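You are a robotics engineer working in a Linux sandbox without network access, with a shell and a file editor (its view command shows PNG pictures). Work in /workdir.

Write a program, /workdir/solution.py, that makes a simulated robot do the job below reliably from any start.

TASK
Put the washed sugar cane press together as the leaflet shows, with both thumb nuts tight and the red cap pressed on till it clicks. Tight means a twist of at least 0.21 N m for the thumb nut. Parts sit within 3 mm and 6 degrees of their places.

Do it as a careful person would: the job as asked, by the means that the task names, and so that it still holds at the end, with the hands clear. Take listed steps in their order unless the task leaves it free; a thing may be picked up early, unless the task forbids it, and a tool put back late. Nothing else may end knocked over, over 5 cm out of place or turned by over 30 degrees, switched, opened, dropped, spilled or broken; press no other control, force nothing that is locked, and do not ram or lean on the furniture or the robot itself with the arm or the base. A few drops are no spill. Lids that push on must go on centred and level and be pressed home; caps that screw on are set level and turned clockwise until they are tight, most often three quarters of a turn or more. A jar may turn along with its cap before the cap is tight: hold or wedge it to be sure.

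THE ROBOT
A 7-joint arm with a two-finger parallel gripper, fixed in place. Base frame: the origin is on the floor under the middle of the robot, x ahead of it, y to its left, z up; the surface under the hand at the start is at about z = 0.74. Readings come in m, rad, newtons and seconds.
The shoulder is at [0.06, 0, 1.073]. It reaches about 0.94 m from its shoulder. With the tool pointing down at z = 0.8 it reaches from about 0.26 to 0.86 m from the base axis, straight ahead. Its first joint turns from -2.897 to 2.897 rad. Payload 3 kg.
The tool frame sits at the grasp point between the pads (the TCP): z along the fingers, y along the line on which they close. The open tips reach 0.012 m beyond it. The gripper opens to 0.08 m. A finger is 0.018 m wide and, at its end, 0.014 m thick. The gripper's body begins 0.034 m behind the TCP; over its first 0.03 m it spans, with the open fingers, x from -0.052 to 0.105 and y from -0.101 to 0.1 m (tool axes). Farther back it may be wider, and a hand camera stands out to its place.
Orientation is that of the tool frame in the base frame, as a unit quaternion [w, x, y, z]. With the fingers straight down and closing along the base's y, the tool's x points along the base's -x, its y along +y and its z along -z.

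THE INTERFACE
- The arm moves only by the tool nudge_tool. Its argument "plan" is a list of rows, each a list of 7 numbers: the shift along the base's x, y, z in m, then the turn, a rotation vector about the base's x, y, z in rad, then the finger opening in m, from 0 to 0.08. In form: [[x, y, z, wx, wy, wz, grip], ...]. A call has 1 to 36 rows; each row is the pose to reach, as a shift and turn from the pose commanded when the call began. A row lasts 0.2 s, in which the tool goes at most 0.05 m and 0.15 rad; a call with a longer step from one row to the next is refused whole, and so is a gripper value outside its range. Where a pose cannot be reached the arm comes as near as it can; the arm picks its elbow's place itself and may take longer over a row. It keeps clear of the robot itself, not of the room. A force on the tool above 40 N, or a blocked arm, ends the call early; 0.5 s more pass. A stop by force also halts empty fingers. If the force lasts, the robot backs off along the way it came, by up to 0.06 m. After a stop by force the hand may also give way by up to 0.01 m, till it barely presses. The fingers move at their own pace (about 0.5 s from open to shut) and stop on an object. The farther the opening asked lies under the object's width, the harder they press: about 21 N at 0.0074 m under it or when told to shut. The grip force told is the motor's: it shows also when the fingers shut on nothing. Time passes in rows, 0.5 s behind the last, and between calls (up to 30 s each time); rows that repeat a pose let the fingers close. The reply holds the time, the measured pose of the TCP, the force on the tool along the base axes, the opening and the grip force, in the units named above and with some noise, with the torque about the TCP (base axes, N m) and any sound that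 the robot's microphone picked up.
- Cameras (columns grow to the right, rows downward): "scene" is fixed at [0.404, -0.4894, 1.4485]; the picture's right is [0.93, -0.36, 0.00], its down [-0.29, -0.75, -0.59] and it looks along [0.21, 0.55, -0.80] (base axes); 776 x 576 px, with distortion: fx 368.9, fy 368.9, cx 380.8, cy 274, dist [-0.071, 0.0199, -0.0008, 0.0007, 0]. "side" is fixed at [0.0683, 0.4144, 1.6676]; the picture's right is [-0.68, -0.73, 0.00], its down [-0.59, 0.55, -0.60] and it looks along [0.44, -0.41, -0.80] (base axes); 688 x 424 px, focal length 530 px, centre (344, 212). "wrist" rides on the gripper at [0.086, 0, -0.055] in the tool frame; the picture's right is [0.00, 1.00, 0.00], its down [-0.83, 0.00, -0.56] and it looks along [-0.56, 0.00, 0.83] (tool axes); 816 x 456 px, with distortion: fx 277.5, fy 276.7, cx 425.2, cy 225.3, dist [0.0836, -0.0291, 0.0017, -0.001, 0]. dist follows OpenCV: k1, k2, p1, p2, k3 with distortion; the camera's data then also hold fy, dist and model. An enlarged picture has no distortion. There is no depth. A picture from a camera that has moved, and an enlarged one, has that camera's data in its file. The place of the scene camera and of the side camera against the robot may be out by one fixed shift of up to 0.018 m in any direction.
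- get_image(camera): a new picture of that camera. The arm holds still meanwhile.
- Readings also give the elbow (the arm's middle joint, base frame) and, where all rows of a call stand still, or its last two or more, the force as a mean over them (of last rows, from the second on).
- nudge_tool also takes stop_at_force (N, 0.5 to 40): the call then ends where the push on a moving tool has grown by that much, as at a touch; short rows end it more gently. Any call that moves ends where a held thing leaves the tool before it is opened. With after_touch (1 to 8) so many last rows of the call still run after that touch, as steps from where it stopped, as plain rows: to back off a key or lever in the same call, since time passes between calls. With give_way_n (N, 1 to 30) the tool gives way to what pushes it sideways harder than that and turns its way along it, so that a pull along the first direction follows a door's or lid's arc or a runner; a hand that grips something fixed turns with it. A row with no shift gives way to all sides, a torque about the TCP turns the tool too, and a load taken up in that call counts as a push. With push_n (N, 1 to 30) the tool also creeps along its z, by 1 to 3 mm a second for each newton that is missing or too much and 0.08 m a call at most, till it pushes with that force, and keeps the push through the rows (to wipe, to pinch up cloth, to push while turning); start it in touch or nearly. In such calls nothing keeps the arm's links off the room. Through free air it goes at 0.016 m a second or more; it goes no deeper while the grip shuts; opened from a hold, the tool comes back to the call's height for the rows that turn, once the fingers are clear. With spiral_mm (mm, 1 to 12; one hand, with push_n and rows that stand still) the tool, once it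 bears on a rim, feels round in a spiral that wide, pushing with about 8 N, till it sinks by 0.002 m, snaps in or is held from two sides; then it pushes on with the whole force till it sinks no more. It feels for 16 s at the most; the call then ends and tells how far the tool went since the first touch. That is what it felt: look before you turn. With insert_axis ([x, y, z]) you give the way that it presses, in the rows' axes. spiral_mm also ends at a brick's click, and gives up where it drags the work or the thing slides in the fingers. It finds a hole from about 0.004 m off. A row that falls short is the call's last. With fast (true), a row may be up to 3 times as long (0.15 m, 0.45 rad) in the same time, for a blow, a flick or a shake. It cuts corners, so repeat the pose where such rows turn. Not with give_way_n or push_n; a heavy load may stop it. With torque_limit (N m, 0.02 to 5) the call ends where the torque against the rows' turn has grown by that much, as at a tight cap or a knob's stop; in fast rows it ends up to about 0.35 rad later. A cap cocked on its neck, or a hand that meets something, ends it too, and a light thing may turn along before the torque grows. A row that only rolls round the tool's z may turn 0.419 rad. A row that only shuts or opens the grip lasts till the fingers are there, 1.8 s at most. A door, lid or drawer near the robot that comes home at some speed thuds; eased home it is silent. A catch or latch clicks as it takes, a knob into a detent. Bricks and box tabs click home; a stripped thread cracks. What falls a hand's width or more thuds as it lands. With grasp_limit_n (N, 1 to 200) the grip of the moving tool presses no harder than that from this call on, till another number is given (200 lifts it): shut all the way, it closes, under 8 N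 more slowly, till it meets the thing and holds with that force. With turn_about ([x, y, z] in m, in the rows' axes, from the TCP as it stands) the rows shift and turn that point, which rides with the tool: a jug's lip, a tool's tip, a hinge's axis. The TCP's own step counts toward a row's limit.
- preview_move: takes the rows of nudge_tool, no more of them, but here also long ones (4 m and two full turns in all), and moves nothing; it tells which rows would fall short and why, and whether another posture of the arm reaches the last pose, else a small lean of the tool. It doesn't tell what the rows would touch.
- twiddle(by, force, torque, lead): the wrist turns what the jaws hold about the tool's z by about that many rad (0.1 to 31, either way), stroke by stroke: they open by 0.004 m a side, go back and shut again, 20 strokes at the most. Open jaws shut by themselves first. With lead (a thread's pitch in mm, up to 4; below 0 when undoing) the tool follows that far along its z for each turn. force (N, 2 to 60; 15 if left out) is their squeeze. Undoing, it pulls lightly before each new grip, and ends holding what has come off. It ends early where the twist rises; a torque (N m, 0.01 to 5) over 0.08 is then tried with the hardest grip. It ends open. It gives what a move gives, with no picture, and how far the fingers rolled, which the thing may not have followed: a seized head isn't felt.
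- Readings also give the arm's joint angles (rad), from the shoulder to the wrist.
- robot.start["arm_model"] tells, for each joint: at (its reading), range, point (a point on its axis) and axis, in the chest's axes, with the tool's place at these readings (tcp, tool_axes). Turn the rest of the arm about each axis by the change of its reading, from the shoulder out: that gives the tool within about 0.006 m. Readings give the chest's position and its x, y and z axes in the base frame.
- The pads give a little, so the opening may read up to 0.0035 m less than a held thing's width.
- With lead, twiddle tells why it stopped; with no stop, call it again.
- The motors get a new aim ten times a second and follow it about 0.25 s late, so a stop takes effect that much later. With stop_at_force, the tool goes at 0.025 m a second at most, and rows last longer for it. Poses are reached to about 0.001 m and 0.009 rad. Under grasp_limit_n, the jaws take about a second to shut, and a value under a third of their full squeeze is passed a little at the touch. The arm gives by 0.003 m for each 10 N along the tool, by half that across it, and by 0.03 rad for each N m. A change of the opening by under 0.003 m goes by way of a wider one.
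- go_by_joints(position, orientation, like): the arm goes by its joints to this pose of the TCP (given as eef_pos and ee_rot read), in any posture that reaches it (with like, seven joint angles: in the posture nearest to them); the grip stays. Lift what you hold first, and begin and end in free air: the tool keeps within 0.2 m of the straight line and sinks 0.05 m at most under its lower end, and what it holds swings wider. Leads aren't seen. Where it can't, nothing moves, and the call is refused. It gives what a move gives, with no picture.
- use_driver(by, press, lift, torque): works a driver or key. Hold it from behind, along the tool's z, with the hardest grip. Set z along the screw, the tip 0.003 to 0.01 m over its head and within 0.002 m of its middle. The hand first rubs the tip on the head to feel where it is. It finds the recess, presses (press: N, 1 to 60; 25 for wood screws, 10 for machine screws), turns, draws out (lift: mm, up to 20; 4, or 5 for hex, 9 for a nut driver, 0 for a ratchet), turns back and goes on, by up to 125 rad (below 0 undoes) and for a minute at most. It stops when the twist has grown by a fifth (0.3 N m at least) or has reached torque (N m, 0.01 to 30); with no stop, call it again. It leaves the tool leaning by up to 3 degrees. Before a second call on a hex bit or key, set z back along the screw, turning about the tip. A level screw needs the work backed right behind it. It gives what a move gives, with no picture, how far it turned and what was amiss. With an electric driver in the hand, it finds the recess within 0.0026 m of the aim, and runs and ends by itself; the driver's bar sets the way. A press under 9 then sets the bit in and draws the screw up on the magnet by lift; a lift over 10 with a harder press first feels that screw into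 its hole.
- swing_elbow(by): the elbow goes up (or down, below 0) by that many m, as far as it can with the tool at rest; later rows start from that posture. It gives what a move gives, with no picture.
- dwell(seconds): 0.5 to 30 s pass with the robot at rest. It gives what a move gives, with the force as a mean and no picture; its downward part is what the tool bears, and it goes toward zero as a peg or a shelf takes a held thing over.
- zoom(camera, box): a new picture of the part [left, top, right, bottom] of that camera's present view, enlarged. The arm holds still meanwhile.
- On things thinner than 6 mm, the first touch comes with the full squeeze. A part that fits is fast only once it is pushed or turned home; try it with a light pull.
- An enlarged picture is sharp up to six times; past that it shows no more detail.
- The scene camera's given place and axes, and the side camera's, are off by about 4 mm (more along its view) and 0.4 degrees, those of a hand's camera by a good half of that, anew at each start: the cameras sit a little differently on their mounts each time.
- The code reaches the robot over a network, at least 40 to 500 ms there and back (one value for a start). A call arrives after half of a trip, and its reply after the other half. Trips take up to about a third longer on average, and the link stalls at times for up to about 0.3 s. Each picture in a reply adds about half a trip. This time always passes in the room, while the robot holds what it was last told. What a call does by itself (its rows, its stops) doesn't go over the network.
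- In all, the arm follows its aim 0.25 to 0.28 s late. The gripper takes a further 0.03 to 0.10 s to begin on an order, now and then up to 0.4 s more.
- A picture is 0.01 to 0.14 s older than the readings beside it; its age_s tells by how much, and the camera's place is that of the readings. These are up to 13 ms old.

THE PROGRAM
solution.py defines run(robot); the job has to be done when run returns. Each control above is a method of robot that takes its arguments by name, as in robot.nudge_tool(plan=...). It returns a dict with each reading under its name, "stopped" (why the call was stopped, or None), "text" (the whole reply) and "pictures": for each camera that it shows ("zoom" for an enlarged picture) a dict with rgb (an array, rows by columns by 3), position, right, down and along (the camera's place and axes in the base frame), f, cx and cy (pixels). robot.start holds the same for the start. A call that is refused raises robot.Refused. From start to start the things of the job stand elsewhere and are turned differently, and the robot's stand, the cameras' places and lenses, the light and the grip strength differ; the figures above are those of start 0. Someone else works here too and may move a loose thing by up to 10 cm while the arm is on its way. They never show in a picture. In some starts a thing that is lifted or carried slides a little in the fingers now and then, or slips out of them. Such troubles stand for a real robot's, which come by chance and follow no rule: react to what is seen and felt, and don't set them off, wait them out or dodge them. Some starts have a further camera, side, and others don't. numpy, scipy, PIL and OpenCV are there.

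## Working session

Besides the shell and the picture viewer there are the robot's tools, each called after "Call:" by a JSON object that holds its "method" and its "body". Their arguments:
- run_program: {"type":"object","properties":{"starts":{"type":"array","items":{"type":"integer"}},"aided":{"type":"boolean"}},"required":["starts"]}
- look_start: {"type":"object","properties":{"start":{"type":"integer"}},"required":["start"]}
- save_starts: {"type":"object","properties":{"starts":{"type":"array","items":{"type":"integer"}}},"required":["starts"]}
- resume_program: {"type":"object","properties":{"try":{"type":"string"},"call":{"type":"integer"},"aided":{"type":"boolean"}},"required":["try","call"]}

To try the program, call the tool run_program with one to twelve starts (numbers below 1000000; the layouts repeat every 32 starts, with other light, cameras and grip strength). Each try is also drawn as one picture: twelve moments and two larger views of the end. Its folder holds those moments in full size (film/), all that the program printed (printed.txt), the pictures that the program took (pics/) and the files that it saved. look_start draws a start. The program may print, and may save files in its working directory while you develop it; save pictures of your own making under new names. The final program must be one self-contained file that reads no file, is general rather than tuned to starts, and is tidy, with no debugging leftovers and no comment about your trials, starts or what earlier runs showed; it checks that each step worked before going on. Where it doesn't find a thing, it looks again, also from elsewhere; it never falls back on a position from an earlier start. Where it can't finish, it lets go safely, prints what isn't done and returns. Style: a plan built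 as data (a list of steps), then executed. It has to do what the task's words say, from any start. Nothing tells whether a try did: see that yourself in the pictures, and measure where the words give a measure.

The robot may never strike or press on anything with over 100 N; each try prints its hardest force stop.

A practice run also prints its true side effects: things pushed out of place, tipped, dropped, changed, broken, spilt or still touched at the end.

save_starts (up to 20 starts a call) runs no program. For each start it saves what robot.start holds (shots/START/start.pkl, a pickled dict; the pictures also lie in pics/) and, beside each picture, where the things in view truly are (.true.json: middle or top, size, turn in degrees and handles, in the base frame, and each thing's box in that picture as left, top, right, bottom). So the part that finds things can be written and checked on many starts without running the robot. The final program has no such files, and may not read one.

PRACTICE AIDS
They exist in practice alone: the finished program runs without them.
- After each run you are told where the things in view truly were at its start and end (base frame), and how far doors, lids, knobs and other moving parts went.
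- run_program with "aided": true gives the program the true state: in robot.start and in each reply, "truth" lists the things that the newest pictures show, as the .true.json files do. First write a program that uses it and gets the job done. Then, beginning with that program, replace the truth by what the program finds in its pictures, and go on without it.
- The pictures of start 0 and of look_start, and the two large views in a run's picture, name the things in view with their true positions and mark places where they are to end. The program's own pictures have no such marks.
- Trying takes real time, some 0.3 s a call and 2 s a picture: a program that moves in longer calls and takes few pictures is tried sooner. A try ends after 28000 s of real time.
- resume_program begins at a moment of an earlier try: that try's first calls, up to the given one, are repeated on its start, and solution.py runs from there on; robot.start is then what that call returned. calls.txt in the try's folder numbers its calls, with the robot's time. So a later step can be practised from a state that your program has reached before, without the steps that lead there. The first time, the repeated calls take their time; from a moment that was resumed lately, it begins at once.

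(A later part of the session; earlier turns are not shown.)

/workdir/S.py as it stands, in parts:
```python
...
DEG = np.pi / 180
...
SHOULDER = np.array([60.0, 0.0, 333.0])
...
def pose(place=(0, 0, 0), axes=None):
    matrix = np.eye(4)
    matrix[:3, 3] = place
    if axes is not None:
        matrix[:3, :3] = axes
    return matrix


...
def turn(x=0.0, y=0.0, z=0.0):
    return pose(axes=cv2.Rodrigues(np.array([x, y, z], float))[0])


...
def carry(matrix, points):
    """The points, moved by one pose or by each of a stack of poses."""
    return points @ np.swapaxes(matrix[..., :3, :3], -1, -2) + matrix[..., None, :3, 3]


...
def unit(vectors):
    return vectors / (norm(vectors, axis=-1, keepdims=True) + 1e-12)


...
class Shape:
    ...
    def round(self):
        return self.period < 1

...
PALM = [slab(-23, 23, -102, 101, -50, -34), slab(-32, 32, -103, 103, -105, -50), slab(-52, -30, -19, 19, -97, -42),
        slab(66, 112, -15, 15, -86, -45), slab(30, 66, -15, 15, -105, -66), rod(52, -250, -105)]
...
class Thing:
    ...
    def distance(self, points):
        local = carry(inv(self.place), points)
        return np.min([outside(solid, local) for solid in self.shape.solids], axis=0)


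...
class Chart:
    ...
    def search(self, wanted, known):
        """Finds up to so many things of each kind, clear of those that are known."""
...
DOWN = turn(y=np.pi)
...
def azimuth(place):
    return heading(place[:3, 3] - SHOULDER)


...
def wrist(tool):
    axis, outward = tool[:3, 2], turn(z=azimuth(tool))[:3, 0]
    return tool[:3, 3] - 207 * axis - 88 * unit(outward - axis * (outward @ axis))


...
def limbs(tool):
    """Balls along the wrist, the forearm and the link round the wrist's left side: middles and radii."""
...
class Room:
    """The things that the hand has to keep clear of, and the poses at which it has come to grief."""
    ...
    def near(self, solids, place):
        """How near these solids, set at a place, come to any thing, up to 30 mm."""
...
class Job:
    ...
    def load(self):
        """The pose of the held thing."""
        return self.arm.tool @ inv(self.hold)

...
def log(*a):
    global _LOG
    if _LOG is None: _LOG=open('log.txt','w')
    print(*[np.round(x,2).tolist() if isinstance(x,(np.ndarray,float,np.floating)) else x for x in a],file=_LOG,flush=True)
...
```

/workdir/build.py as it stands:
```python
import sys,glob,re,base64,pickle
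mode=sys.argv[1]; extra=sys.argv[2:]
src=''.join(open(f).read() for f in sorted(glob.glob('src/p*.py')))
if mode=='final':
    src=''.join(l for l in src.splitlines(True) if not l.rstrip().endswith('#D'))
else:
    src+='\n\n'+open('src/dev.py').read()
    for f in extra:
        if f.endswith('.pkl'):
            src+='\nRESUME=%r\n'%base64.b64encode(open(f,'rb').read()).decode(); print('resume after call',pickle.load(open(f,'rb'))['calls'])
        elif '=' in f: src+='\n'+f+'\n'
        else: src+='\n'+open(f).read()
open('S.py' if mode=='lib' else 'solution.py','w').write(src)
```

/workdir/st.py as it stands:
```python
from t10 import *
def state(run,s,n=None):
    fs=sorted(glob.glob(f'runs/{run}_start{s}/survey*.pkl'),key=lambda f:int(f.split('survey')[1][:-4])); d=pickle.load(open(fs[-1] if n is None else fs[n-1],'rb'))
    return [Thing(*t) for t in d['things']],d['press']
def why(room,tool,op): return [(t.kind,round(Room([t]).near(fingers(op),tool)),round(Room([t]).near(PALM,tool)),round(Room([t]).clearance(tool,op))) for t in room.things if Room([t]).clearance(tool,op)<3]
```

```bash
cd /workdir && awk '/^STEP 11/,/^STEP 13/' runs/021_start23/log.txt | grep -v "skew" | grep -v "^   #.* nu [0-9]* (.*q[-0-9.,]* $" | cut -c1-210
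```

```text
STEP 11 gear (16.3, 36.0) after call 266 real 861
  fit41 shaft 0.96 d [-0.12, -0.8, -0.97] rot [0.0, 0.0, 19.9] 
 grip gear (365.0 236.4 14.0 roll -24.4 lean -0.0,-0.0) [0.0, 0.0, 14.0] 71 1.64 False
  fit42 inspect 0.78 d [-0.49, 0.67, 0.0] rot [0.0, 0.0, 0.1] (364.5 237.0 0.0 yaw 58.5 tilt 0.0)
   rivals gear 0.78
 grip gear (364.5 237.0 14.0 roll -24.4 lean -0.0,-0.0) [0.0, 0.0, 14.0] 71 1.65 False
   #272 t887 nu 4 stop_=8 (363.8 238.0 30.7 roll -24.4 lean 0.0,0.3) w71.2 F0,0,0.9 T0.00,-0.02,0.02 q0.7,0.0,0.4 
   #275 t891 nu 5 stop_=6 (364.5 236.4 13.4 roll -24.2 lean 0.1,0.2) w71.2 F-1,-1,-0.7 T-0.01,-0.01,0.00 q0.7,0.0,0.4 
   #277 t895 nu 19 (415.6 327.4 188.3 roll 21.6 lean -0.2,-0.2) w0.0 G23 F0,-1,0.2 T0.02,-0.01,-0.01 q0.6,0.2,-0.4 stopped in row 11: the held thing left the tool
TROUBLE the gear slipped out of the fingers
  hunt1 gear 0.45 (495.5 440.9 54.6 yaw 64.6 tilt 64.4) gear 0.40 (494.4 441.6 54.8 yaw 104.3 tilt 64.0)
  hunt2 gear 0.20 (465.2 351.9 173.2 yaw 85.7 tilt 67.2) gear 0.18 (464.9 352.3 173.2 yaw 115.6 tilt 67.2)
   #295 t952 sw by=0.2 (78.5 598.5 316.9 roll -18.6 lean 5.0,15.0) w79.8 F0,-0,0.1 T0.01,0.01,0.01 q1.1,0.5,0.4 out of reach, approached as far as the arm can: row 1
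  found gear 495,440 L; carton 1034,297; leaflet 670,466 L; holder 296,681; crank 262,375; gear 356,228; cap 637,189
  fit43 shaft 0.97 d [-0.2, -0.88, -0.55] rot [0.0, 0.0, 19.9] 
 grip gear (505.0 451.4 63.3 roll 176.9 lean -5.2,29.4) [-1.66, 0.45, 16.46] 71 7.24 (290.9 473.2 0.0 yaw -85.0 tilt 0.0)
   #309 t992 nu 2 stop_=8 (505.0 451.4 109.2 roll 176.6 lean -5.1,29.3) w70.5 F0,-0,0.4 T-0.03,0.01,-0.03 q0.4,0.7,-2.8 
   #310 t995 nu 12 stop_=6 (505.1 451.2 63.0 roll 176.6 lean -5.2,29.5) w70.5 F0,0,0.1 T0.01,-0.02,0.03 q0.4,0.6,-2.8 
TROUBLE the fingers did not close on the gear
   #316 t1001 sw by=0.2 (504.5 451.4 209.3 roll 176.5 lean -5.2,29.5) w71.1 F0,-0,-0.5 T0.00,0.01,0.02 q0.6,0.3,-2.9 out of reach, approached as far as the arm can: row 1
  hunt3 gear 0.47 (519.3 420.6 31.9 yaw 110.9 tilt 68.3) gear 0.44 (520.2 420.5 29.8 yaw 28.4 tilt 68.6)
  hunt4 gear 0.14 (412.3 369.7 146.4 yaw 91.6 tilt 74.2) gear 0.13 (412.6 370.9 145.8 yaw 99.9 tilt 74.2)
   #331 t1060 sw by=0.2 (148.6 528.4 316.5 roll -60.8 lean 14.1,7.9) w80.3 F-1,0,0.4 T0.01,-0.03,-0.01 q0.7,0.6,0.9 out of reach, approached as far as the arm can: row 1
  found gear 519,420 L; carton 1034,297; leaflet 670,466 L; holder 296,680; crank 262,374; gear 356,228; cap 637,189
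  fit44 shaft 0.97 d [0.0, -0.72, -0.84] rot [0.0, 0.0, 20.1] 
  hunt5 gear 0.69 (356.2 229.2 -0.1 yaw 85.5 tilt 1.4) gear 0.58 (356.3 228.9 0.4 yaw 55.4 tilt 1.9)
 grip gear (356.1 229.1 14.0 roll -27.2 lean 0.0,-0.0) [0.0, 0.0, 14.0] 71 1.81 False
   #350 t1119 nu 4 stop_=8 (356.8 228.7 29.0 roll -27.3 lean -0.1,0.2) w71.3 F0,-0,0.3 T0.04,-0.02,0.00 q0.4,0.1,0.8 
   #352 t1121 nu 4 stop_=6 (355.9 228.5 13.9 roll -27.3 lean -0.2,0.1) w71.3 F0,-0,1.1 T0.02,0.01,0.01 q0.5,0.1,0.8 
   twins 0.86 0.76
  fit45 hold 0.86 d [-0.1, -0.18, 0.09] rot [0.0, 0.3, 0.1] 
   kept [-0.0, -0.0, 0.08]
   #357 t1130 nu 3 stop_=10 (468.0 417.5 169.0 roll 64.1 lean -0.3,-0.4) w52.9 G38 F-1,1,-2.2 T-0.03,0.00,0.00 q0.2,0.6,-0.9 
   #362 t1135 nu 5 stop_=8 (467.9 418.1 161.8 roll 64.1 lean -0.3,-0.4) w52.9 G38 F-0,0,-1.3 T-0.01,-0.02,-0.03 q0.2,0.6,-0.9 
 height 147.82 147.3
   #366 t1142 nu 12 stop_=8 (468.0 418.1 153.0 roll 64.9 lean -0.1,-0.2) w52.9 G38 F-1,-0,0.7 T-0.03,0.07,0.00 q0.2,0.6,-0.9 stopped in row 10: force
 height 139.02 133
   #368 t1145 nu 7 stop_=8 (468.1 418.5 152.9 roll 74.8 lean 0.0,-0.1) w52.9 G38 F-1,0,1.3 T-0.03,0.08,-0.04 q0.2,0.6,-1.1 stopped in row 4: force
 height 138.92 133
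   #370 t1148 nu 7 stop_=8 (468.3 418.4 152.6 roll 55.0 lean -0.2,-0.1) w52.9 G38 F1,0,-0.4 T0.02,0.04,-0.01 q0.2,0.6,-0.7 stopped in row 4: force
 height 138.62 133
   #372 t1152 nu 8 stop_=8 (467.7 418.1 152.9 roll 80.1 lean -0.0,-0.3) w52.9 G39 F-0,1,0.9 T-0.03,0.03,-0.02 q0.2,0.6,-1.1 stopped in row 5: force
 height 138.92 133
TROUBLE the gear did not go in
   twins 0.84
  fit46 hold 0.84 d [0.07, -0.14, 5.79] rot [0.0, 0.4, -0.0] 
   kept [0.0, 0.0, 5.83]
   #379 t1160 nu 8 stop_=5 (291.1 472.4 25.3 roll 56.2 lean -0.3,-0.3) w52.9 G38 F1,0,-1.9 T0.02,-0.05,-0.04 q0.6,0.5,-0.5 
   #380 t1162 nu 15 stop_=3 (291.4 473.1 19.9 roll 56.2 lean -0.2,-0.2) w52.9 G38 F0,0,0.0 T0.03,0.01,0.02 q0.6,0.5,-0.5 stopped in row 8: force
   #383 t1166 sw by=0.2 (292.3 473.2 54.6 roll 56.2 lean -0.2,-0.2) w66.7 F0,0,0.2 T-0.02,0.00,0.00 q0.7,0.4,-0.6 out of reach, approached as far as the arm can: row 1
  hunt6 gear 0.36 (501.8 434.4 55.9 yaw 113.0 tilt 64.6) gear 0.35 (501.4 435.7 54.4 yaw 77.0 tilt 64.3)
   #398 t1214 sw by=0.2 (112.8 562.6 317.4 roll -39.6 lean 9.9,12.4) w79.7 F1,0,1.2 T-0.02,-0.04,-0.03 q0.9,0.6,0.7 out of reach, approached as far as the arm can: row 1
  found gear 519,420 L; carton 1034,297; leaflet 670,465 L; holder 296,681; crank 262,375; gear 816,135; cap 637,189
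  fit47 shaft 0.98 d [-0.62, -0.04, -1.03] rot [0.0, 0.0, -30.1] 
  hunt7 gear 0.66 (816.3 136.1 0.8 yaw 93.7 tilt 0.3) gear 0.56 (816.3 135.9 0.9 yaw 63.8 tilt 0.6)
 grip gear (816.3 136.1 14.0 roll 38.5 lean -0.0,-0.0) [0.0, 0.0, 14.0] 71 1.02 False
   #417 t1272 nu 4 stop_=8 (816.5 136.3 27.6 roll 38.2 lean -0.1,0.2) w71.0 F-1,-1,0.2 T-0.03,0.01,0.03 q0.1,0.2,-0.6 
   #418 t1273 nu 4 stop_=6 (816.7 136.1 15.9 roll 38.2 lean -0.1,0.2) w71.0 F1,0,-0.6 T0.01,-0.01,0.02 q0.1,0.2,-0.6 
   twins 0.86 0.74
  fit48 hold 0.86 d [-0.74, -0.17, 0.16] rot [0.0, 0.1, 0.1] 
   kept [0.0, 0.0, -0.31]
   #423 t1282 nu 3 stop_=10 (468.7 418.7 171.4 roll 43.9 lean 0.1,0.1) w53.0 G39 F-0,0,-1.0 T0.00,-0.01,0.00 q0.3,0.5,-0.6 
   #428 t1288 nu 6 stop_=8 (468.1 418.4 163.7 roll 43.9 lean 0.0,0.1) w53.0 G39 F-1,0,-2.2 T-0.05,0.01,-0.03 q0.3,0.5,-0.6 
 height 148.1 147.3
   #432 t1296 nu 13 stop_=8 (468.0 418.8 148.8 roll 64.6 lean -0.2,0.2) w53.0 G39 F0,-0,0.4 T-0.01,-0.01,-0.03 q0.3,0.5,-0.9 stopped in row 13: force
 height 133.21 133
  fit49 check 0.84 d [0.08, -0.0, 0.27] rot [-0.5, 0.7, -0.0] 
STEP 12 gear (16.3, -36.0) after call 435 real 1317
   #436 t1300 sw by=0.2 (468.1 418.4 183.5 roll 64.6 lean -0.2,0.2) w60.0 F-0,-1,-0.1 T-0.01,0.04,-0.02 q0.3,0.6,-1.0 out of reach, approached as far as the arm can: row 1
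  fit50 shaft 0.95 d [0.29, 0.77, -1.14] rot [0.0, 0.0, -32.5] 
   #441 t1310 sw by=0.2 (519.1 430.6 185.0 roll 89.6 lean -1.8,-0.2) w79.9 F-1,0,0.1 T0.01,0.01,0.00 q0.4,0.4,-1.4 out of reach, approached as far as the arm can: row 1
TROUBLE the gear is not where it was seen
  hunt8 gear 0.21 (508.5 439.3 17.2 yaw 6.7 tilt 70.6) gear 0.15 (518.8 431.4 13.2 yaw 95.3 tilt 72.1)
   #463 t1370 sw by=0.2 (77.8 599.0 316.6 roll -17.9 lean 5.0,15.2) w79.9 F-0,-0,0.3 T-0.01,0.02,0.00 q1.0,0.6,0.4 out of reach, approached as far as the arm can: row 1
  found carton 1033,297; leaflet 670,466 L; holder 296,681; crank 262,375; gear 291,472; cap 637,189
  fit51 shaft 0.96 d [-0.18, 0.65, -0.69] rot [0.0, 0.0, 27.5] 
   #478 t1408 sw by=0.2 (290.5 479.6 145.6 roll 29.6 lean -1.3,1.6) w79.9 F-1,-1,-1.1 T-0.01,0.02,0.01 q0.6,0.6,-0.3 out of reach, approached as far as the arm can: row 1
  hunt9 gear 0.65 (291.3 473.2 0.3 yaw 75.2 tilt 0.4) gear 0.55 (291.2 473.2 0.4 yaw 45.1 tilt 0.7)
 grip gear (291.3 473.2 14.0 roll -63.8 lean -0.0,0.0) [0.0, 0.0, 14.0] 71 1.49 False
   #481 t1420 sw by=0.2 (284.1 472.6 146.1 roll 119.5 lean -1.6,-1.2) w79.9 F0,-0,-0.8 T0.03,0.02,0.00 q0.5,0.6,-1.8 out of reach, approached as far as the arm can: row 1
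   #485 t1434 nu 4 stop_=8 (292.6 473.6 28.9 roll -63.3 lean -0.3,0.3) w70.7 F-0,-1,-1.0 T-0.03,0.01,0.01 q1.0,0.1,1.2 
   #487 t1436 nu 4 stop_=6 (289.7 473.4 14.6 roll -63.5 lean -0.3,0.3) w70.7 F-0,-0,-0.4 T-0.03,0.02,-0.03 q1.0,0.1,1.3 
   twins 0.88 0.75
  fit52 hold 0.88 d [-1.05, -0.13, 0.81] rot [-0.0, -0.0, -0.0] 
   kept [-0.0, -0.01, 0.15]
   #492 t1444 nu 4 stop_=10 (517.0 367.9 170.5 roll -41.0 lean -0.4,0.3) w53.0 G39 F-0,-0,-1.5 T0.02,-0.01,0.01 q0.6,0.1,0.7 
   #493 t1446 nu 6 stop_=8 (516.9 367.8 162.3 roll -41.0 lean -0.4,0.3) w53.0 G40 F-0,1,-0.9 T0.01,0.03,-0.03 q0.7,0.0,0.7 
 height 147.45 147.3
   #497 t1454 nu 13 stop_=8 (517.5 367.9 147.7 roll -59.9 lean -0.2,0.3) w53.0 G39 F-2,-0,1.0 T0.05,0.04,0.01 q0.7,-0.0,1.0 stopped in row 13: force
 height 132.85 133
  fit53 check 0.86 d [0.16, -1.0, -0.96] rot [-0.2, 0.2, -0.7] 
STEP 13 crank (-16.1, 0.0) after call 500 real 1459
```

```bash
cd /workdir && grep -E "found|TROUBLE|^STEP (8|9|10)" runs/021_start27/log.txt | cut -c1-420; echo; grep -E "found|TROUBLE|^STEP (8|9|10)" runs/021_start28/log.txt | cut -c1-420; echo; awk '/^STEP 13/,0' runs/021_start28/log.txt | grep -v "skew" | cut -c1-250
```

```text
  found carton 961,369; leaflet 514,599 L; holder 228,722; plate 224,344; crank 133,588; gear 472,171; gear 781,296; gear 553,374; cap 518,298; bushing 351,345; bushing 596,158; bushing 714,358; nut 510,53; nut 397,282; straine 662,69; short r 220,805 L; short r 256,492; long ro 124,717 L
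TROUBLE the fingers did not close on the bushing
  found carton 961,369; leaflet 510,598 L; holder 228,723; plate 224,344; crank 133,588; gear 472,170; gear 782,296; gear 553,374; cap 518,298; bushing 351,345; bushing 596,158; bushing 676,280; nut 397,282; short r 256,492; short r 124,717 L; long ro 221,804 L
TROUBLE the long roller slipped out of the fingers
  found carton 960,369; leaflet 514,600 L; holder 228,723; plate 224,344; crank 133,588; gear 472,170; gear 781,296; gear 553,374; cap 518,298; nut 397,283; nut 517,47; long ro -3,652 L
TROUBLE the long roller slipped out of the fingers
  found carton 961,369; leaflet 509,597 L; holder 228,723; plate 224,344; crank 133,588; gear 472,171; gear 781,296; gear 553,374; cap 518,298; nut 397,282; nut 518,48; long ro -30,661 L
TROUBLE the long roller slipped out of the fingers
  found carton 961,369; leaflet 510,597 L; holder 228,723; plate 224,344; crank 133,588; gear 472,170; gear 782,296; gear 553,374; cap 518,298; nut 397,282; long ro 53,657 L
STEP 8 nut (0.0, 88.0) after call 467 real 1353
STEP 9 nut (0.0, -88.0) after call 493 real 1537
TROUBLE no nut was found
  found carton 960,369; leaflet 515,600 L; holder 228,723; crank 133,588; gear 472,171; gear 781,296; gear 553,374; cap 518,298; nut 517,47
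STEP 10 gear (-16.1, 0.0) after call 541 real 1780
TROUBLE the cap slipped out of the fingers
  found cap 511,351; carton 961,369; leaflet 514,600 L; holder 228,722

  found carton 1033,300; leaflet 639,516 L; holder 289,615; plate 268,350; crank 86,514; gear 689,60; gear 782,189; gear 586,269; cap 497,220; bushing 577,448; bushing 418,196; bushing 489,144; nut 606,347; straine 720,269; short r 450,545; short r 183,514; long ro 314,474
STEP 8 nut (0.0, 88.0) after call 160 real 489
STEP 9 nut (0.0, -88.0) after call 192 real 708
TROUBLE no nut was found
  found carton 1032,300; leaflet 636,516 L; holder 288,615; crank 85,514; gear 782,189; gear 689,59; gear 586,269; cap 497,221
TROUBLE no nut was found
  found carton 1033,299; leaflet 638,518 L; holder 289,615; crank 86,514; gear 690,60; gear 782,188; gear 586,268; cap 498,221; nut 642,-14
STEP 10 gear (-16.1, 0.0) after call 267 real 1039
TROUBLE the arm touched something
  found carton 1033,300; leaflet 639,516 L; holder 289,615; cap 498,220

STEP 13 crank (-16.1, 0.0) after call 343 real 1244
   #344 t1133 nu 14 (496.3 397.3 197.8 roll 0.1 lean 0.0,-0.0) w79.8 F0,0,0.3 T-0.01,0.01,-0.01 q0.9,-0.2,-0.0 
  fit46 shaft 0.93 d [-0.3, -0.5, -0.88] rot [0.0, 0.0, 1.6] 
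 grip crank (86.2 514.2 14.0 roll 34.0 lean 0.0,-0.0) [0.0, 0.0, 14.0] 46 1.02 False
   #346 t1147 nu 19 (85.8 514.2 146.0 roll 33.9 lean -0.2,0.1) w46.1 F-0,-1,-0.2 T0.02,-0.01,0.01 q1.3,0.2,-0.5 
  fit47 inspect 0.78 d [-0.58, 0.71, 0.0] rot [0.0, 0.0, 0.0] (85.7 514.9 0.0 yaw -78.8 tilt 0.0)
   rivals crank 0.78
 grip crank (85.7 514.9 14.0 roll 34.0 lean 0.0,-0.0) [0.0, 0.0, 14.0] 46 1.02 False
   #348 t1157 nu 1 (84.7 514.7 146.1 roll 33.8 lean -0.2,0.1) w46.1 F-0,1,0.5 T0.01,0.00,-0.01 q1.3,0.2,-0.5 
   #349 t1161 nu 3 stop_=8 (85.9 514.2 77.2 roll 33.9 lean -0.2,0.1) w46.1 F-1,1,-0.4 T0.00,0.03,-0.04 q1.3,0.2,-0.5 
   #350 t1165 nu 16 stop_=6 (85.3 515.1 15.1 roll 33.8 lean -0.2,0.1) w46.1 F-0,-0,0.3 T-0.01,0.01,-0.04 q1.3,0.1,-0.4 
   #351 t1166 nu 3 (85.4 515.0 14.8 roll 33.9 lean -0.2,0.1) w27.2 G38 F-0,-0,0.3 T0.01,-0.01,-0.04 q1.3,0.1,-0.4 
   #352 t1171 nu 20 (468.7 371.5 204.2 roll 52.7 lean -0.3,-0.0) w27.2 G39 F1,-1,-0.5 T0.04,0.01,0.04 q0.7,-0.0,-0.9 
   twins 0.92
  fit48 hold 0.92 d [-0.04, 0.02, -0.48] rot [-0.0, 0.1, 0.2] 
   kept [-0.0, 0.0, -0.51]
   #354 t1172 nu 2 (468.6 371.3 196.7 roll 54.4 lean -0.2,-0.1) w27.2 G39 F1,0,-1.2 T0.06,-0.01,0.01 q0.7,-0.0,-0.9 
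   #355 t1173 nu 2 stop_=10 (468.5 371.5 188.6 roll 54.4 lean -0.2,-0.1) w27.2 G39 F-0,-1,-1.3 T0.03,-0.03,-0.05 q0.7,-0.0,-0.9 
   #356 t1177 nu 15 stop_=8 (468.4 371.3 165.5 roll 54.4 lean -0.2,-0.0) w27.2 G39 F0,0,-1.5 T0.07,-0.05,0.00 q0.8,-0.1,-1.0 
 height 151.21 151.3
   #357 t1178 nu 3 (468.8 371.7 165.6 roll 56.8 lean -0.4,0.2) w27.2 G39 F0,-0,-0.3 T0.06,0.01,0.03 q0.8,-0.1,-1.0 
   #358 t1179 nu 5 (468.8 371.8 165.9 roll 49.7 lean -0.2,0.1) w27.2 G39 F0,1,-1.0 T0.03,-0.03,-0.02 q0.8,-0.1,-0.9 
   #359 t1180 nu 3 (468.8 371.8 165.5 roll 52.9 lean -0.2,-0.1) w27.2 G39 F-0,-0,-0.2 T0.04,-0.05,-0.01 q0.8,-0.1,-0.9 
   #360 t1182 nu 5 stop_=8 (468.8 371.5 161.6 roll 52.9 lean -0.3,-0.0) w27.2 G39 F-0,-2,4.6 T-0.03,0.02,-0.02 q0.8,-0.1,-0.9 
 height 147.31 147
   #361 t1184 nu 2 (468.8 371.5 161.6 roll 52.9 lean -0.2,-0.1) w35.1 F0,-0,0.2 T-0.03,0.01,-0.04 q0.8,-0.1,-0.9 
   #362 t1185 nu 3 (468.8 371.6 194.3 roll 52.9 lean -0.2,-0.1) w35.1 F0,1,0.1 T0.00,0.05,0.00 q0.8,-0.0,-0.9 
  fit49 check 0.79 d [0.42, 1.23, 0.05] rot [2.2, -1.5, 1.7] 
STEP 14 cap (-16.1, 0.0) after call 363 real 1305
 grip cap (498.2 220.7 17.0 roll 58.4 lean 8.5,-5.2) [-0.4, -0.33, 16.95] 42 4.15 (473.8 177.8 0.0 yaw -0.0 tilt 0.0)
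   #364 t1194 nu 12 (498.8 221.3 146.0 roll 58.4 lean 8.3,-5.4) w42.0 F0,0,0.4 T-0.02,-0.06,0.03 q0.6,-0.1,-1.4 
  fit50 inspect 0.96 d [-0.43, -0.44, 0.0] rot [0.0, 0.0, 0.0] (497.8 220.8 0.0 yaw 45.2 tilt 0.0)
   rivals cap 0.96
 grip cap (497.8 220.3 17.0 roll 58.5 lean 8.5,-5.2) [-0.4, -0.33, 16.95] 42 4.12 (473.8 177.8 0.0 yaw -0.0 tilt 0.0)
   #366 t1200 nu 1 (498.5 220.4 145.8 roll 58.4 lean 8.4,-5.2) w42.0 F-0,-0,0.4 T0.01,-0.01,0.02 q0.6,-0.1,-1.4 
   #367 t1206 nu 4 stop_=8 (498.0 221.1 33.2 roll 58.3 lean 8.4,-5.3) w42.0 F-1,1,0.3 T-0.01,-0.01,0.03 q0.5,-0.0,-1.6 
   #368 t1207 nu 2 (497.4 220.2 33.5 roll 58.4 lean 8.4,-5.2) w42.0 F0,1,0.6 T0.00,0.02,0.01 q0.5,0.0,-1.6 
   #369 t1208 nu 5 stop_=6 (499.3 219.2 19.9 roll 58.4 lean 8.4,-5.5) w42.0 F-0,-0,-0.4 T0.03,-0.02,-0.01 q0.5,0.0,-1.6 the forearm leant on something, up to 22 N
TROUBLE the arm touched something
   #372 t1210 nu 5 (495.8 219.4 210.2 roll 58.4 lean 8.2,-5.3) w42.0 F0,0,0.2 T0.01,-0.03,0.03 q0.6,-0.2,-1.2 the forearm leant on something, up to 18 N
   #373 t1214 nu 16 (662.6 13.7 318.1 roll 44.1 lean -11.1,11.4) w80.1 F1,-0,-0.3 T0.06,0.01,0.00 q0.4,-0.4,-0.7 
   #375 t1218 nu 14 (478.9 197.4 317.7 roll 20.0 lean -5.4,15.0) w80.1 F0,-0,0.0 T0.03,-0.02,0.00 q0.7,-0.2,-0.3 
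   #377 t1221 nu 14 (293.3 381.1 318.2 roll -13.4 lean 3.7,15.5) w80.1 F-0,0,0.6 T-0.01,-0.01,0.01 q0.9,0.1,0.2 
   #379 t1224 nu 14 (110.1 564.8 317.5 roll -39.7 lean 10.4,12.2) w80.1 F0,0,0.4 T-0.01,-0.02,0.02 q1.1,0.4,0.6 
   #381 t1227 nu 11 (226.9 682.0 314.7 roll -31.1 lean 4.0,6.8) w80.1 F-0,0,-0.2 T0.01,0.00,0.03 q1.2,0.2,0.6 
   #383 t1231 nu 14 (442.7 529.1 318.0 roll -8.9 lean 2.4,15.6) w80.1 F-1,-1,-0.1 T0.02,0.00,-0.01 q0.8,0.1,0.2 
   #385 t1234 nu 14 (627.5 346.1 316.7 roll 13.9 lean -3.8,15.4) w80.1 F-1,0,-0.2 T0.00,-0.03,-0.02 q0.5,0.0,-0.2 
   #387 t1238 nu 14 (780.9 131.9 313.9 roll 35.1 lean -4.6,6.7) w80.1 F-0,0,-0.4 T0.05,-0.03,-0.01 q0.2,-0.1,-0.6 
  found carton 1033,300; leaflet 639,516 L; holder 289,615; cap 498,220
 grip cap (498.1 220.9 17.0 roll 68.4 lean 0.0,-0.0) [-0.0, -0.0, 17.0] 42 4.85 (502.2 149.6 0.0 yaw 10.0 tilt 0.0)
   #389 t1254 nu 16 (497.9 220.8 146.2 roll 68.2 lean 0.1,-0.1) w41.9 F-0,-1,-0.1 T0.00,-0.01,-0.03 q0.3,0.1,-1.2 
  fit51 inspect 0.96 d [-0.56, 0.03, 0.0] rot [0.0, 0.0, 0.0] (497.5 221.0 0.0 yaw 45.2 tilt 0.0)
   rivals cap 0.96
 grip cap (497.5 221.0 17.0 roll 68.4 lean 0.0,-0.0) [-0.0, -0.0, 17.0] 42 4.85 (502.2 149.6 0.0 yaw 10.0 tilt 0.0)
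   #391 t1264 nu 1 (497.9 220.7 146.3 roll 68.2 lean 0.1,-0.1) w41.9 F-0,1,-0.1 T0.04,0.02,0.03 q0.3,0.1,-1.2 
   #392 t1270 nu 4 stop_=8 (497.2 221.7 31.8 roll 68.1 lean 0.0,-0.0) w41.9 F-0,0,0.7 T0.03,0.02,-0.01 q0.4,0.1,-1.1 
   #393 t1271 nu 4 stop_=6 (496.5 220.7 17.1 roll 68.1 lean 0.0,-0.0) w41.9 F1,-1,0.1 T0.02,-0.01,0.03 q0.4,0.1,-1.1 
   #394 t1272 nu 3 (496.6 221.0 17.5 roll 68.1 lean 0.1,-0.1) w22.3 G39 F-0,1,-0.2 T-0.01,0.02,0.00 q0.4,0.1,-1.1 
   #395 t1276 nu 13 (501.0 148.6 62.5 roll 41.5 lean 0.2,0.0) w22.3 G39 F0,1,-0.9 T-0.01,0.01,-0.03 q0.3,0.0,-0.7 
   twins 0.91
  fit52 hold 0.91 d [-0.64, -0.02, 0.44] rot [0.0, -0.6, 0.0] 
   kept [-0.0, 0.0, 0.12]
   #397 t1277 nu 2 (501.6 149.6 59.7 roll 41.4 lean 0.2,0.0) w22.3 G39 F-0,0,0.7 T0.00,0.00,0.01 q0.3,0.0,-0.7 
   #398 t1279 nu 8 stop_=5 (501.7 149.5 23.4 roll 41.4 lean 0.2,0.0) w22.3 G39 F-1,0,-0.5 T0.02,0.04,-0.02 q0.3,0.0,-0.7 
   #399 t1282 nu 15 stop_=3 (501.8 149.6 17.5 roll 41.4 lean 0.2,0.0) w22.3 G39 F0,0,-0.4 T-0.03,-0.01,0.00 q0.3,0.0,-0.7 stopped in row 9: force
   #400 t1283 nu 2 (501.8 149.6 17.5 roll 40.9 lean 0.2,0.0) w35.8 F-1,0,-0.4 T0.03,0.03,-0.02 q0.3,0.0,-0.7 
   #401 t1284 nu 3 (501.1 148.9 51.5 roll 40.9 lean 0.2,0.0) w35.8 F0,0,-0.2 T-0.01,0.01,-0.03 q0.3,0.0,-0.7 
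 grip cap (501.8 149.5 14.0 roll 41.6 lean 0.0,0.0) [0.0, 0.0, 14.0] 42 1.02 False
   #402 t1286 nu 9 (501.8 149.6 145.9 roll 41.3 lean 0.3,-0.2) w41.6 F-0,-0,-0.7 T0.00,0.01,0.03 q0.3,0.0,-0.7 
  fit53 inspect 0.95 d [0.34, 0.05, 0.0] rot [0.0, -0.0, -0.0] (502.1 149.5 0.0 yaw 10.3 tilt 0.0)
   rivals cap 0.95
 grip cap (502.1 149.5 14.0 roll 41.6 lean 0.0,0.0) [0.0, 0.0, 14.0] 42 1.02 False
   #404 t1288 nu 1 (501.8 149.6 146.0 roll 41.3 lean 0.3,-0.2) w41.6 F-1,0,-0.7 T0.01,0.01,-0.01 q0.3,0.0,-0.7 
   #405 t1293 nu 4 stop_=8 (501.6 151.0 31.9 roll 41.1 lean 0.3,-0.2) w41.6 F0,1,0.7 T-0.01,0.01,-0.02 q0.3,0.0,-0.7 
   #406 t1294 nu 2 (502.1 149.5 31.5 roll 41.3 lean 0.3,-0.2) w41.6 F-0,-0,-0.6 T0.01,0.02,0.01 q0.3,0.0,-0.7 
   #407 t1295 nu 5 stop_=6 (501.9 148.5 14.4 roll 41.4 lean 0.3,-0.2) w41.6 F0,-0,-0.2 T0.01,0.04,-0.03 q0.3,0.0,-0.7 
   #408 t1297 nu 3 (502.0 148.5 14.5 roll 41.4 lean -0.2,0.2) w23.0 G39 F0,-1,1.1 T0.03,0.02,-0.02 q0.3,0.0,-0.7 
   #409 t1301 nu 17 (469.2 370.9 204.1 roll 72.2 lean -0.2,-0.4) w23.0 G39 F0,0,0.3 T-0.04,-0.01,0.01 q0.5,0.3,-1.2 
   twins 0.97
  fit54 hold 0.97 d [-0.35, 0.0, 0.14] rot [0.0, -0.0, 0.0] 
   kept [0.0, -0.0, -0.09]
   #411 t1302 nu 2 (469.2 371.2 196.4 roll 72.1 lean -0.2,-0.4) w23.0 G39 F-0,0,-1.7 T0.02,0.00,0.00 q0.5,0.3,-1.2 
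   #412 t1303 nu 2 stop_=10 (469.3 371.0 188.2 roll 72.2 lean -0.2,-0.4) w23.0 G39 F1,0,-0.6 T-0.01,-0.01,-0.01 q0.5,0.3,-1.2 
   #413 t1306 nu 9 stop_=8 (469.4 370.7 177.4 roll 72.2 lean -0.2,-0.4) w23.0 G39 F-1,0,2.4 T0.03,0.02,0.03 q0.5,0.3,-1.2 
 height 163.0 163.5
   #414 t1309 nu 12 stop_=22 (469.8 370.8 176.2 roll 72.4 lean -0.0,-0.4) w22.9 G39 F-0,-0,2.4 T-0.02,0.09,-0.01 q0.5,0.3,-1.2 heard: snap | stopped in row 12: force
 height 161.8 162
   #415 t1309 nu 1 (469.8 370.9 176.3 roll 72.4 lean -0.2,-0.3) w23.0 G39 F-1,-1,1.2 T-0.01,0.06,-0.02 q0.5,0.3,-1.2 
   #416 t1311 nu 2 (469.4 370.2 176.1 roll 72.4 lean -0.3,0.2) w33.0 F-0,-0,0.1 T0.00,-0.02,-0.03 q0.5,0.3,-1.2 
   #417 t1312 nu 3 (469.2 370.2 210.3 roll 72.4 lean -0.3,0.2) w33.0 F0,-0,0.5 T-0.02,0.01,-0.03 q0.5,0.3,-1.2 
  fit55 check 0.96 d [-0.44, -1.05, 0.8] rot [0.0, -0.2, 0.0] 
   #419 t1313 nu 1 (468.5 369.9 239.8 roll 72.3 lean -0.2,-0.1) w33.0 F1,0,-0.1 T0.01,0.00,-0.03 q0.5,0.3,-1.2 
   #420 t1314 nu 1 (469.6 369.3 270.2 roll 72.5 lean -0.2,-0.1) w33.0 F0,-0,-0.5 T-0.01,-0.01,-0.01 q0.4,0.3,-1.2 
```

```bash
cd /workdir && export OMP_NUM_THREADS=1 OPENBLAS_NUM_THREADS=1 && python3 build.py lib && cat > tmp/x1.py <<'E'
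import sys; sys.path.insert(0,'.')
from st import *
d=pickle.load(open('runs/021_start28/state14.pkl','rb'))
things=[Thing(*t) for t in d['things']]
def mk(x,y,z,roll,l0,l1):
    p=pose((x,y,z)); return p@turn(z=azimuth(p))@turn(l0*DEG,l1*DEG,0)@turn(z=roll*DEG)@DOWN
for tool in (mk(499.3,219.2,19.9,58.4,8.4,-5.5),mk(497.4,220.2,33.5,58.4,8.4,-5.2),mk(496.5,220.7,17.1,68.1,0,0)):
    balls,r=limbs(tool)
    for t in things:
        dd=t.distance(balls)-r
        if dd.min()<40: print(t.kind,dd.round(0))
    print('palm',[(t.kind,round(Room([t]).near(PALM,tool))) for t in things if Room([t]).near(PALM,tool)<29])
    print(balls[[0,2,3,4,11,12]].round())
c=[t for t in things if t.kind=='crank'][0]; print(carry(c.place,np.array([[96,0,62.]])))
s=pickle.load(open('shots/0/start.pkl','rb'))
for j in s['arm_model']['joints'] if 'joints' in s['arm_model'] else s['arm_model'].items(): print(j)
E
python3 tmp/x1.py; grep -h "leant" runs/0*/log.txt | cut -c1-200 | head -20
```

```text
crank [ 34.  41.  62.  62.  90. 130. 177. 227. 279. 332. 385.  36.  91. 153.
 217.]
palm [('press', 10)]
[[495. 183. 224.]
 [416. 145. 215.]
 [416. 145. 215.]
 [395. 137. 267.]
 [381. 216. 227.]
 [367. 182. 283.]]
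crank [ 36.  42.  63.  63.  96. 139. 187. 238. 291. 344. 398.  41. 100. 164.
 229.]
palm [('press', 23), ('crank', 29)]
[[494. 185. 237.]
 [415. 146. 230.]
 [415. 146. 230.]
 [393. 137. 280.]
 [380. 217. 241.]
 [365. 183. 296.]]
crank [  4.   6.  29.  29.  66. 114. 165. 219. 273. 327. 383.  16.  73. 139.
 208.]
palm [('press', 4), ('plate', 25), ('crank', 12)]
[[496. 221. 224.]
 [418. 181. 224.]
 [418. 181. 224.]
 [395. 169. 274.]
 [382. 252. 224.]
 [367. 215. 282.]]
[[447.05916654 276.46699946 204.92588365]]
('at', [-0.57613, -0.60807, -0.20647, 2.60578, -0.1295, 1.13708, -0.69132])
('range', [[-2.86234, 2.86234], [-1.72788, 1.72788], [-2.86234, 2.86234], [0.10472, 3.03687], [-2.86234, 2.86234], [-0.57596, 3.12414], [-3.64774, 2.07694]])
('point', [[0.06, 0.0, 0.0], [0.06, 0.0, 0.0], [-0.0914, 0.0983, 0.2594], [-0.045, 0.048, 0.3055], [0.243, -0.2043, 0.2183], [0.243, -0.2043, 0.2183], [0.3108, -0.2605, 0.1113]])
('axis', [[0.0, 0.0, 1.0], [0.5447, 0.8386, 0.0], [-0.4791, 0.3112, 0.8208], [0.6743, 0.7291, 0.1171], [0.6988, -0.5788, -0.4203], [0.6378, 0.7702, 0.0], [0.0, 0.0, -1.0]])
('slides', [False, False, False, False, False, False, False])
('tcp', [0.3108, -0.2605, 0.0113])
('tool_axes', [[-1.0, 0.0003, 0.0], [0.0003, 1.0, 0.0], [0.0, 0.0, -1.0]])
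   #242 t733 nu 3 (639.6 -392.8 26.1 roll 83.7 lean -39.6,3.9) w27.0 F-0,0,-1.1 T0.01,-0.02,0.00 q-0.1,-0.5,-1.1 the forearm leant on something, up to 19 N
   #243 t734 nu 2 (637.2 -391.8 24.0 roll 83.8 lean -39.7,4.1) w27.0 F0,0,-0.4 T0.00,-0.01,0.02 q-0.1,-0.5,-1.1 the forearm leant on something, up to 20 N
   #244 t735 nu 2 (636.9 -391.9 24.2 roll 83.8 lean -39.7,4.1) w27.0 F-0,-2,0.0 T-0.01,-0.02,0.01 q-0.1,-0.5,-1.1 the forearm leant on something, up to 22 N
   #245 t736 nu 2 (637.6 -392.0 24.4 roll 83.7 lean -39.7,4.1) w27.0 F1,-0,0.2 T0.03,-0.01,0.03 q-0.1,-0.5,-1.1 the forearm leant on something, up to 30 N
   #246 t738 nu 2 (637.2 -392.0 24.5 roll 83.5 lean -39.8,4.4) w27.0 F0,1,0.1 T0.00,-0.01,-0.02 q-0.1,-0.5,-1.1 the forearm leant on something, up to 33 N | hardest press of base, trunk or arm so far:
   #247 t739 nu 11 stop_=3 (637.9 -393.0 24.9 roll 83.7 lean -40.0,4.1) w27.0 F0,-1,0.2 T-0.01,0.00,-0.02 q-0.1,-0.5,-1.1 the forearm leant on something, up to 48 N | hardest press of base, trunk or a
   #248 t740 nu 2 (638.0 -393.2 25.2 roll 83.6 lean -40.1,4.1) w40.9 F0,-0,0.0 T0.00,-0.03,0.01 q-0.1,-0.5,-1.1 the forearm leant on something, up to 19 N | hardest press of base, trunk or arm so far:
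   #249 t742 nu 3 (638.5 -393.1 59.0 roll 83.7 lean -40.0,4.1) w40.9 F-0,-0,-1.0 T0.00,-0.06,-0.01 q-0.1,-0.5,-1.1 the forearm leant on something, up to 17 N | hardest press of base, trunk or arm so f
   #369 t1208 nu 5 stop_=6 (499.3 219.2 19.9 roll 58.4 lean 8.4,-5.5) w42.0 F-0,-0,-0.4 T0.03,-0.02,-0.01 q0.5,0.0,-1.6 the forearm leant on something, up to 22 N
   #372 t1210 nu 5 (495.8 219.4 210.2 roll 58.4 lean 8.2,-5.3) w42.0 F0,0,0.2 T0.01,-0.03,0.03 q0.6,-0.2,-1.2 the forearm leant on something, up to 18 N
```

```bash
cd /workdir && export OMP_NUM_THREADS=1 OPENBLAS_NUM_THREADS=1 && cat > tmp/x2.py <<'E'
import sys,re; sys.path.insert(0,'.')
from st import *
def mk(x,y,z,roll,l0,l1):
    p=pose((x,y,z)); return p@turn(z=azimuth(p))@turn(l0*DEG,l1*DEG,0)@turn(z=roll*DEG)@DOWN
rows=[]
for f in glob.glob('runs/01[5689]_start*/log.txt')+glob.glob('runs/021*/log.txt'):
    for l in open(f):
        m=re.search(r'\(([-\d.]+) ([-\d.]+) ([-\d.]+) roll ([-\d.]+) lean ([-\d.]+),([-\d.]+)\) w.* q([-\d.]+),([-\d.]+),([-\d.]+)',l)
        if m and l.startswith('   #') and ' tw ' not in l:
            v=list(map(float,m.groups()))
            if v[2]<110: rows.append(v)
rows=np.array(rows); print(len(rows))
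def elbow_of(middle):
    along, length = unit(middle - SHOULDER), min(norm(middle - SHOULDER), 719)
    part = (327 ** 2 - 393 ** 2 + length ** 2) / (2 * length)
    return SHOULDER + part * along + np.sqrt(max(327 ** 2 - part ** 2, 0)) * unit((0, 0, 1) - along * along[2])
out=[]
for v in rows[::2]:
    tool=mk(*v[:6]); ax=tool[:3,2]; outw=turn(z=azimuth(tool))[:3,0]; u0=unit(outw-ax*(outw@ax)); left=np.cross(u0,ax)
    u=-(tool@turn(z=-v[8]))[:3,0]
    dev=np.degrees(np.arctan2(u@left,u@u0))
    w=wrist(tool); e=elbow_of(w); f=unit(w-e); side=unit(np.cross((0,0,1),f)); f5=turn(*side*12.1*DEG)[:3,:3]@f
    out.append([dev,v[4],v[5],v[7],np.degrees(np.arcsin(f5@u0)),np.degrees(np.arcsin(f5@left)),np.hypot(v[0]-60,v[1])])
out=np.array(out); np.save('tmp/dev.npy',out)
import matplotlib; matplotlib.use('Agg'); import matplotlib.pyplot as plt
E
sed -i '$d' tmp/x2.py; cat >> tmp/x2.py <<'E'
dev,l0,l1,q2,b,s,r=out.T
vert=(abs(l0)<2)&(abs(l1)<2)
for a,c in ((350,450),(450,500),(500,550),(550,600),(600,700),(700,900)):
    k=vert&(r>a)&(r<c); print('vertical',a,c,k.sum(),'dev pct',np.percentile(dev[k],[0,2,50,98,100]).round(),'b',b[k].mean().round())
k=~vert
seen=set()
for row in out[k][np.argsort(out[k][:,1])]:
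    key=tuple((row[[1,2,6]]/(4,6,60)).round())
    if key not in seen: seen.add(key); print('dev %4.0f  lean %4.0f %4.0f q2 %4.1f  b %4.0f s %4.0f r %4.0f  pred %4.0f'%(*row,np.degrees(np.arctan2(row[5],row[4]))))
E
python3 tmp/x2.py | awk 'NR<8 || NR%2==0' | head -90
```

```text
5793
vertical 350 450 271 dev pct [-37. -24.   4.  30.  54.] b 11.0
vertical 450 500 235 dev pct [-34. -15.   4.  30.  37.] b 18.0
vertical 500 550 345 dev pct [-42. -17.   7.  25.  30.] b 24.0
vertical 550 600 479 dev pct [-32. -20.  11.  24.  34.] b 29.0
vertical 600 700 694 dev pct [-27. -11.   8.  22.  27.] b 37.0
vertical 700 900 173 dev pct [-15.  -9.   4.  14.  17.] b 50.0
dev   31  lean  -50   -1 q2 -0.7  b   33 s   47 r  648  pred   55
dev   47  lean  -40    2 q2  0.2  b   32 s   40 r  634  pred   52
dev   22  lean  -32   16 q2  0.0  b   59 s   27 r  696  pred   24
dev   39  lean  -30   26 q2  0.5  b   58 s   30 r  620  pred   27
dev   26  lean  -27   30 q2  0.2  b   63 s   26 r  620  pred   22
dev   79  lean  -23  -33 q2  0.3  b   -7 s   27 r  668  pred  106
dev   51  lean  -22  -33 q2 -0.7  b   -8 s   26 r  696  pred  108
dev   40  lean  -18   16 q2  0.4  b   40 s   21 r  510  pred   28
dev   92  lean  -18  -18 q2  0.3  b  -16 s   18 r  455  pred  132
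dev   46  lean  -15    4 q2  0.4  b   18 s   16 r  453  pred   42
dev   32  lean  -14   37 q2  0.6  b   65 s   18 r  501  pred   15
dev   57  lean  -14    4 q2  0.3  b    3 s   14 r  301  pred   77
dev  139  lean  -13  -43 q2  0.1  b  -50 s   16 r  499  pred  163
dev   30  lean  -13  -27 q2  0.5  b   25 s   11 r  849  pred   24
dev   11  lean  -12   27 q2 -0.0  b   78 s   11 r  673  pred    8
dev   36  lean  -12  -25 q2 -0.2  b    2 s   13 r  689  pred   81
dev   21  lean  -10   17 q2 -0.3  b   21 s   11 r  249  pred   29
dev   37  lean   -9  -43 q2 -0.7  b  -26 s   12 r  662  pred  156
dev   11  lean   -9   20 q2  0.2  b   72 s    8 r  681  pred    7
dev   17  lean   -9   39 q2  0.4  b   81 s    9 r  609  pred    6
dev   18  lean   -8   -6 q2  0.4  b   49 s    7 r  792  pred    8
dev    6  lean   -8  -12 q2 -0.3  b    8 s    8 r  569  pred   45
dev   73  lean   -8  -49 q2  1.2  b  -33 s   10 r  685  pred  163
dev   18  lean   -8  -21 q2  0.4  b   33 s    6 r  842  pred   10
dev   16  lean   -6    9 q2  0.5  b   25 s    7 r  343  pred   17
dev   99  lean   -6  -50 q2  0.9  b  -30 s    8 r  688  pred  166
dev   13  lean   -5    7 q2  0.2  b   41 s    6 r  549  pred    8
dev   14  lean   -5    1 q2  0.1  b   32 s    5 r  621  pred    9
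dev   16  lean   -5   -9 q2  0.4  b   51 s    3 r  810  pred    4
dev -100  lean   -4  -48 q2 -1.1  b  -49 s    6 r  550  pred  173
dev   10  lean   -4   -9 q2  0.3  b   51 s    3 r  810  pred    3
dev   17  lean   -4    3 q2  0.2  b   18 s    4 r  454  pred   13
dev   21  lean   -3  -11 q2  0.3  b   22 s    3 r  656  pred    9
dev   16  lean   -3    1 q2  0.3  b   30 s    3 r  558  pred    6
dev   10  lean   -3    9 q2  0.3  b   44 s    3 r  548  pred    4
dev    7  lean   -2   21 q2  0.2  b   74 s    2 r  671  pred    1
dev    8  lean   -2    9 q2  0.2  b   51 s    2 r  653  pred    2
dev   13  lean   -2    9 q2  0.4  b   50 s    2 r  639  pred    2
dev   -4  lean   -2   -5 q2 -0.3  b   52 s    1 r  797  pred    2
dev    6  lean   -2    5 q2  0.0  b    9 s    2 r  313  pred   11
dev  -25  lean   -2  -10 q2 -0.0  b   -4 s    2 r  455  pred  159
dev   -5  lean   -1  -15 q2 -0.2  b   20 s    1 r  695  pred    4
dev   10  lean   -1   -2 q2  0.2  b   34 s    1 r  647  pred    2
dev   12  lean   -1    4 q2  0.2  b   34 s    1 r  579  pred    2
dev   -8  lean   -1  -25 q2 -0.3  b   26 s    1 r  844  pred    2
dev   23  lean   -1  -40 q2  0.3  b    9 s    1 r  870  pred    5
dev    5  lean   -1  -10 q2  0.0  b   17 s    1 r  635  pred    2
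dev   -1  lean   -0  -20 q2 -0.1  b   29 s    0 r  822  pred    1
dev   -1  lean   -0  -15 q2 -0.1  b   39 s    0 r  821  pred    0
dev    4  lean   -0  -28 q2  0.0  b    2 s    0 r  695  pred    7
dev    6  lean   -0  -40 q2  0.1  b   13 s    0 r  885  pred    0
dev   75  lean    0  -48 q2  1.2  b  -34 s   -0 r  679  pred -180
dev  -30  lean    1   -5 q2 -0.1  b    2 s   -1 r  436  pred  -19
dev   -5  lean    1   -4 q2 -0.1  b   33 s   -1 r  696  pred   -1
dev    8  lean    1  -25 q2 -0.1  b  -30 s   -1 r  453  pred -178
dev    2  lean    2   20 q2  0.3  b   37 s   -2 r  404  pred   -3
dev  -24  lean    2  -10 q2  0.3  b  -12 s   -2 r  389  pred -171
dev   -4  lean    2  -10 q2 -0.0  b   26 s   -2 r  688  pred   -5
dev  -35  lean    2  -30 q2  0.5  b  -29 s   -2 r  508  pred -175
dev   -8  lean    2  -15 q2 -0.1  b   19 s   -2 r  697  pred   -7
dev   10  lean    2   -9 q2  0.4  b   17 s   -3 r  550  pred   -9
dev    1  lean    3   20 q2  0.1  b   65 s   -3 r  647  pred   -2
dev   -0  lean    3  -15 q2  0.1  b   14 s   -3 r  685  pred  -12
dev  -11  lean    3  -10 q2  0.1  b    1 s   -3 r  449  pred  -68
dev   20  lean    3  -35 q2  0.4  b   12 s   -3 r  856  pred  -13
dev   10  lean    3   15 q2  0.4  b   38 s   -4 r  469  pred   -6
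dev   -0  lean    3   25 q2  0.1  b   74 s   -3 r  648  pred   -2
dev   15  lean    4  -40 q2  0.3  b    9 s   -3 r  868  pred  -21
dev    4  lean    4   -9 q2  0.3  b   50 s   -3 r  806  pred   -4
dev    5  lean    4   -0 q2  0.4  b   27 s   -4 r  558  pred   -9
dev  -12  lean    4    2 q2 -0.1  b   32 s   -5 r  611  pred   -8
dev  -60  lean    5   -8 q2  0.3  b   -7 s   -5 r  408  pred -144
dev   63  lean    5  -30 q2  1.2  b  -23 s   -6 r  521  pred -166
dev   14  lean    6   -7 q2  0.5  b   30 s   -6 r  656  pred  -11
dev   14  lean    6   -7 q2  0.5  b   30 s   -6 r  656  pred  -12
dev -102  lean    6  -48 q2 -1.1  b  -45 s   -9 r  549  pred -169
dev  118  lean    7  -44 q2  0.9  b  -53 s   -8 r  508  pred -171
dev -152  lean    8  -49 q2 -0.1  b  -42 s  -11 r  587  pred -165
dev  -33  lean    8   -5 q2  0.0  b    9 s   -9 r  490  pred  -46
dev   10  lean    9  -29 q2  0.5  b   23 s   -7 r  854  pred  -18
dev   -5  lean    9   -1 q2  0.2  b   44 s   -9 r  698  pred  -11
dev    7  lean   10   17 q2  0.5  b   67 s   -9 r  685  pred   -7
dev  -24  lean   10    1 q2 -0.1  b   23 s  -11 r  533  pred  -25
```

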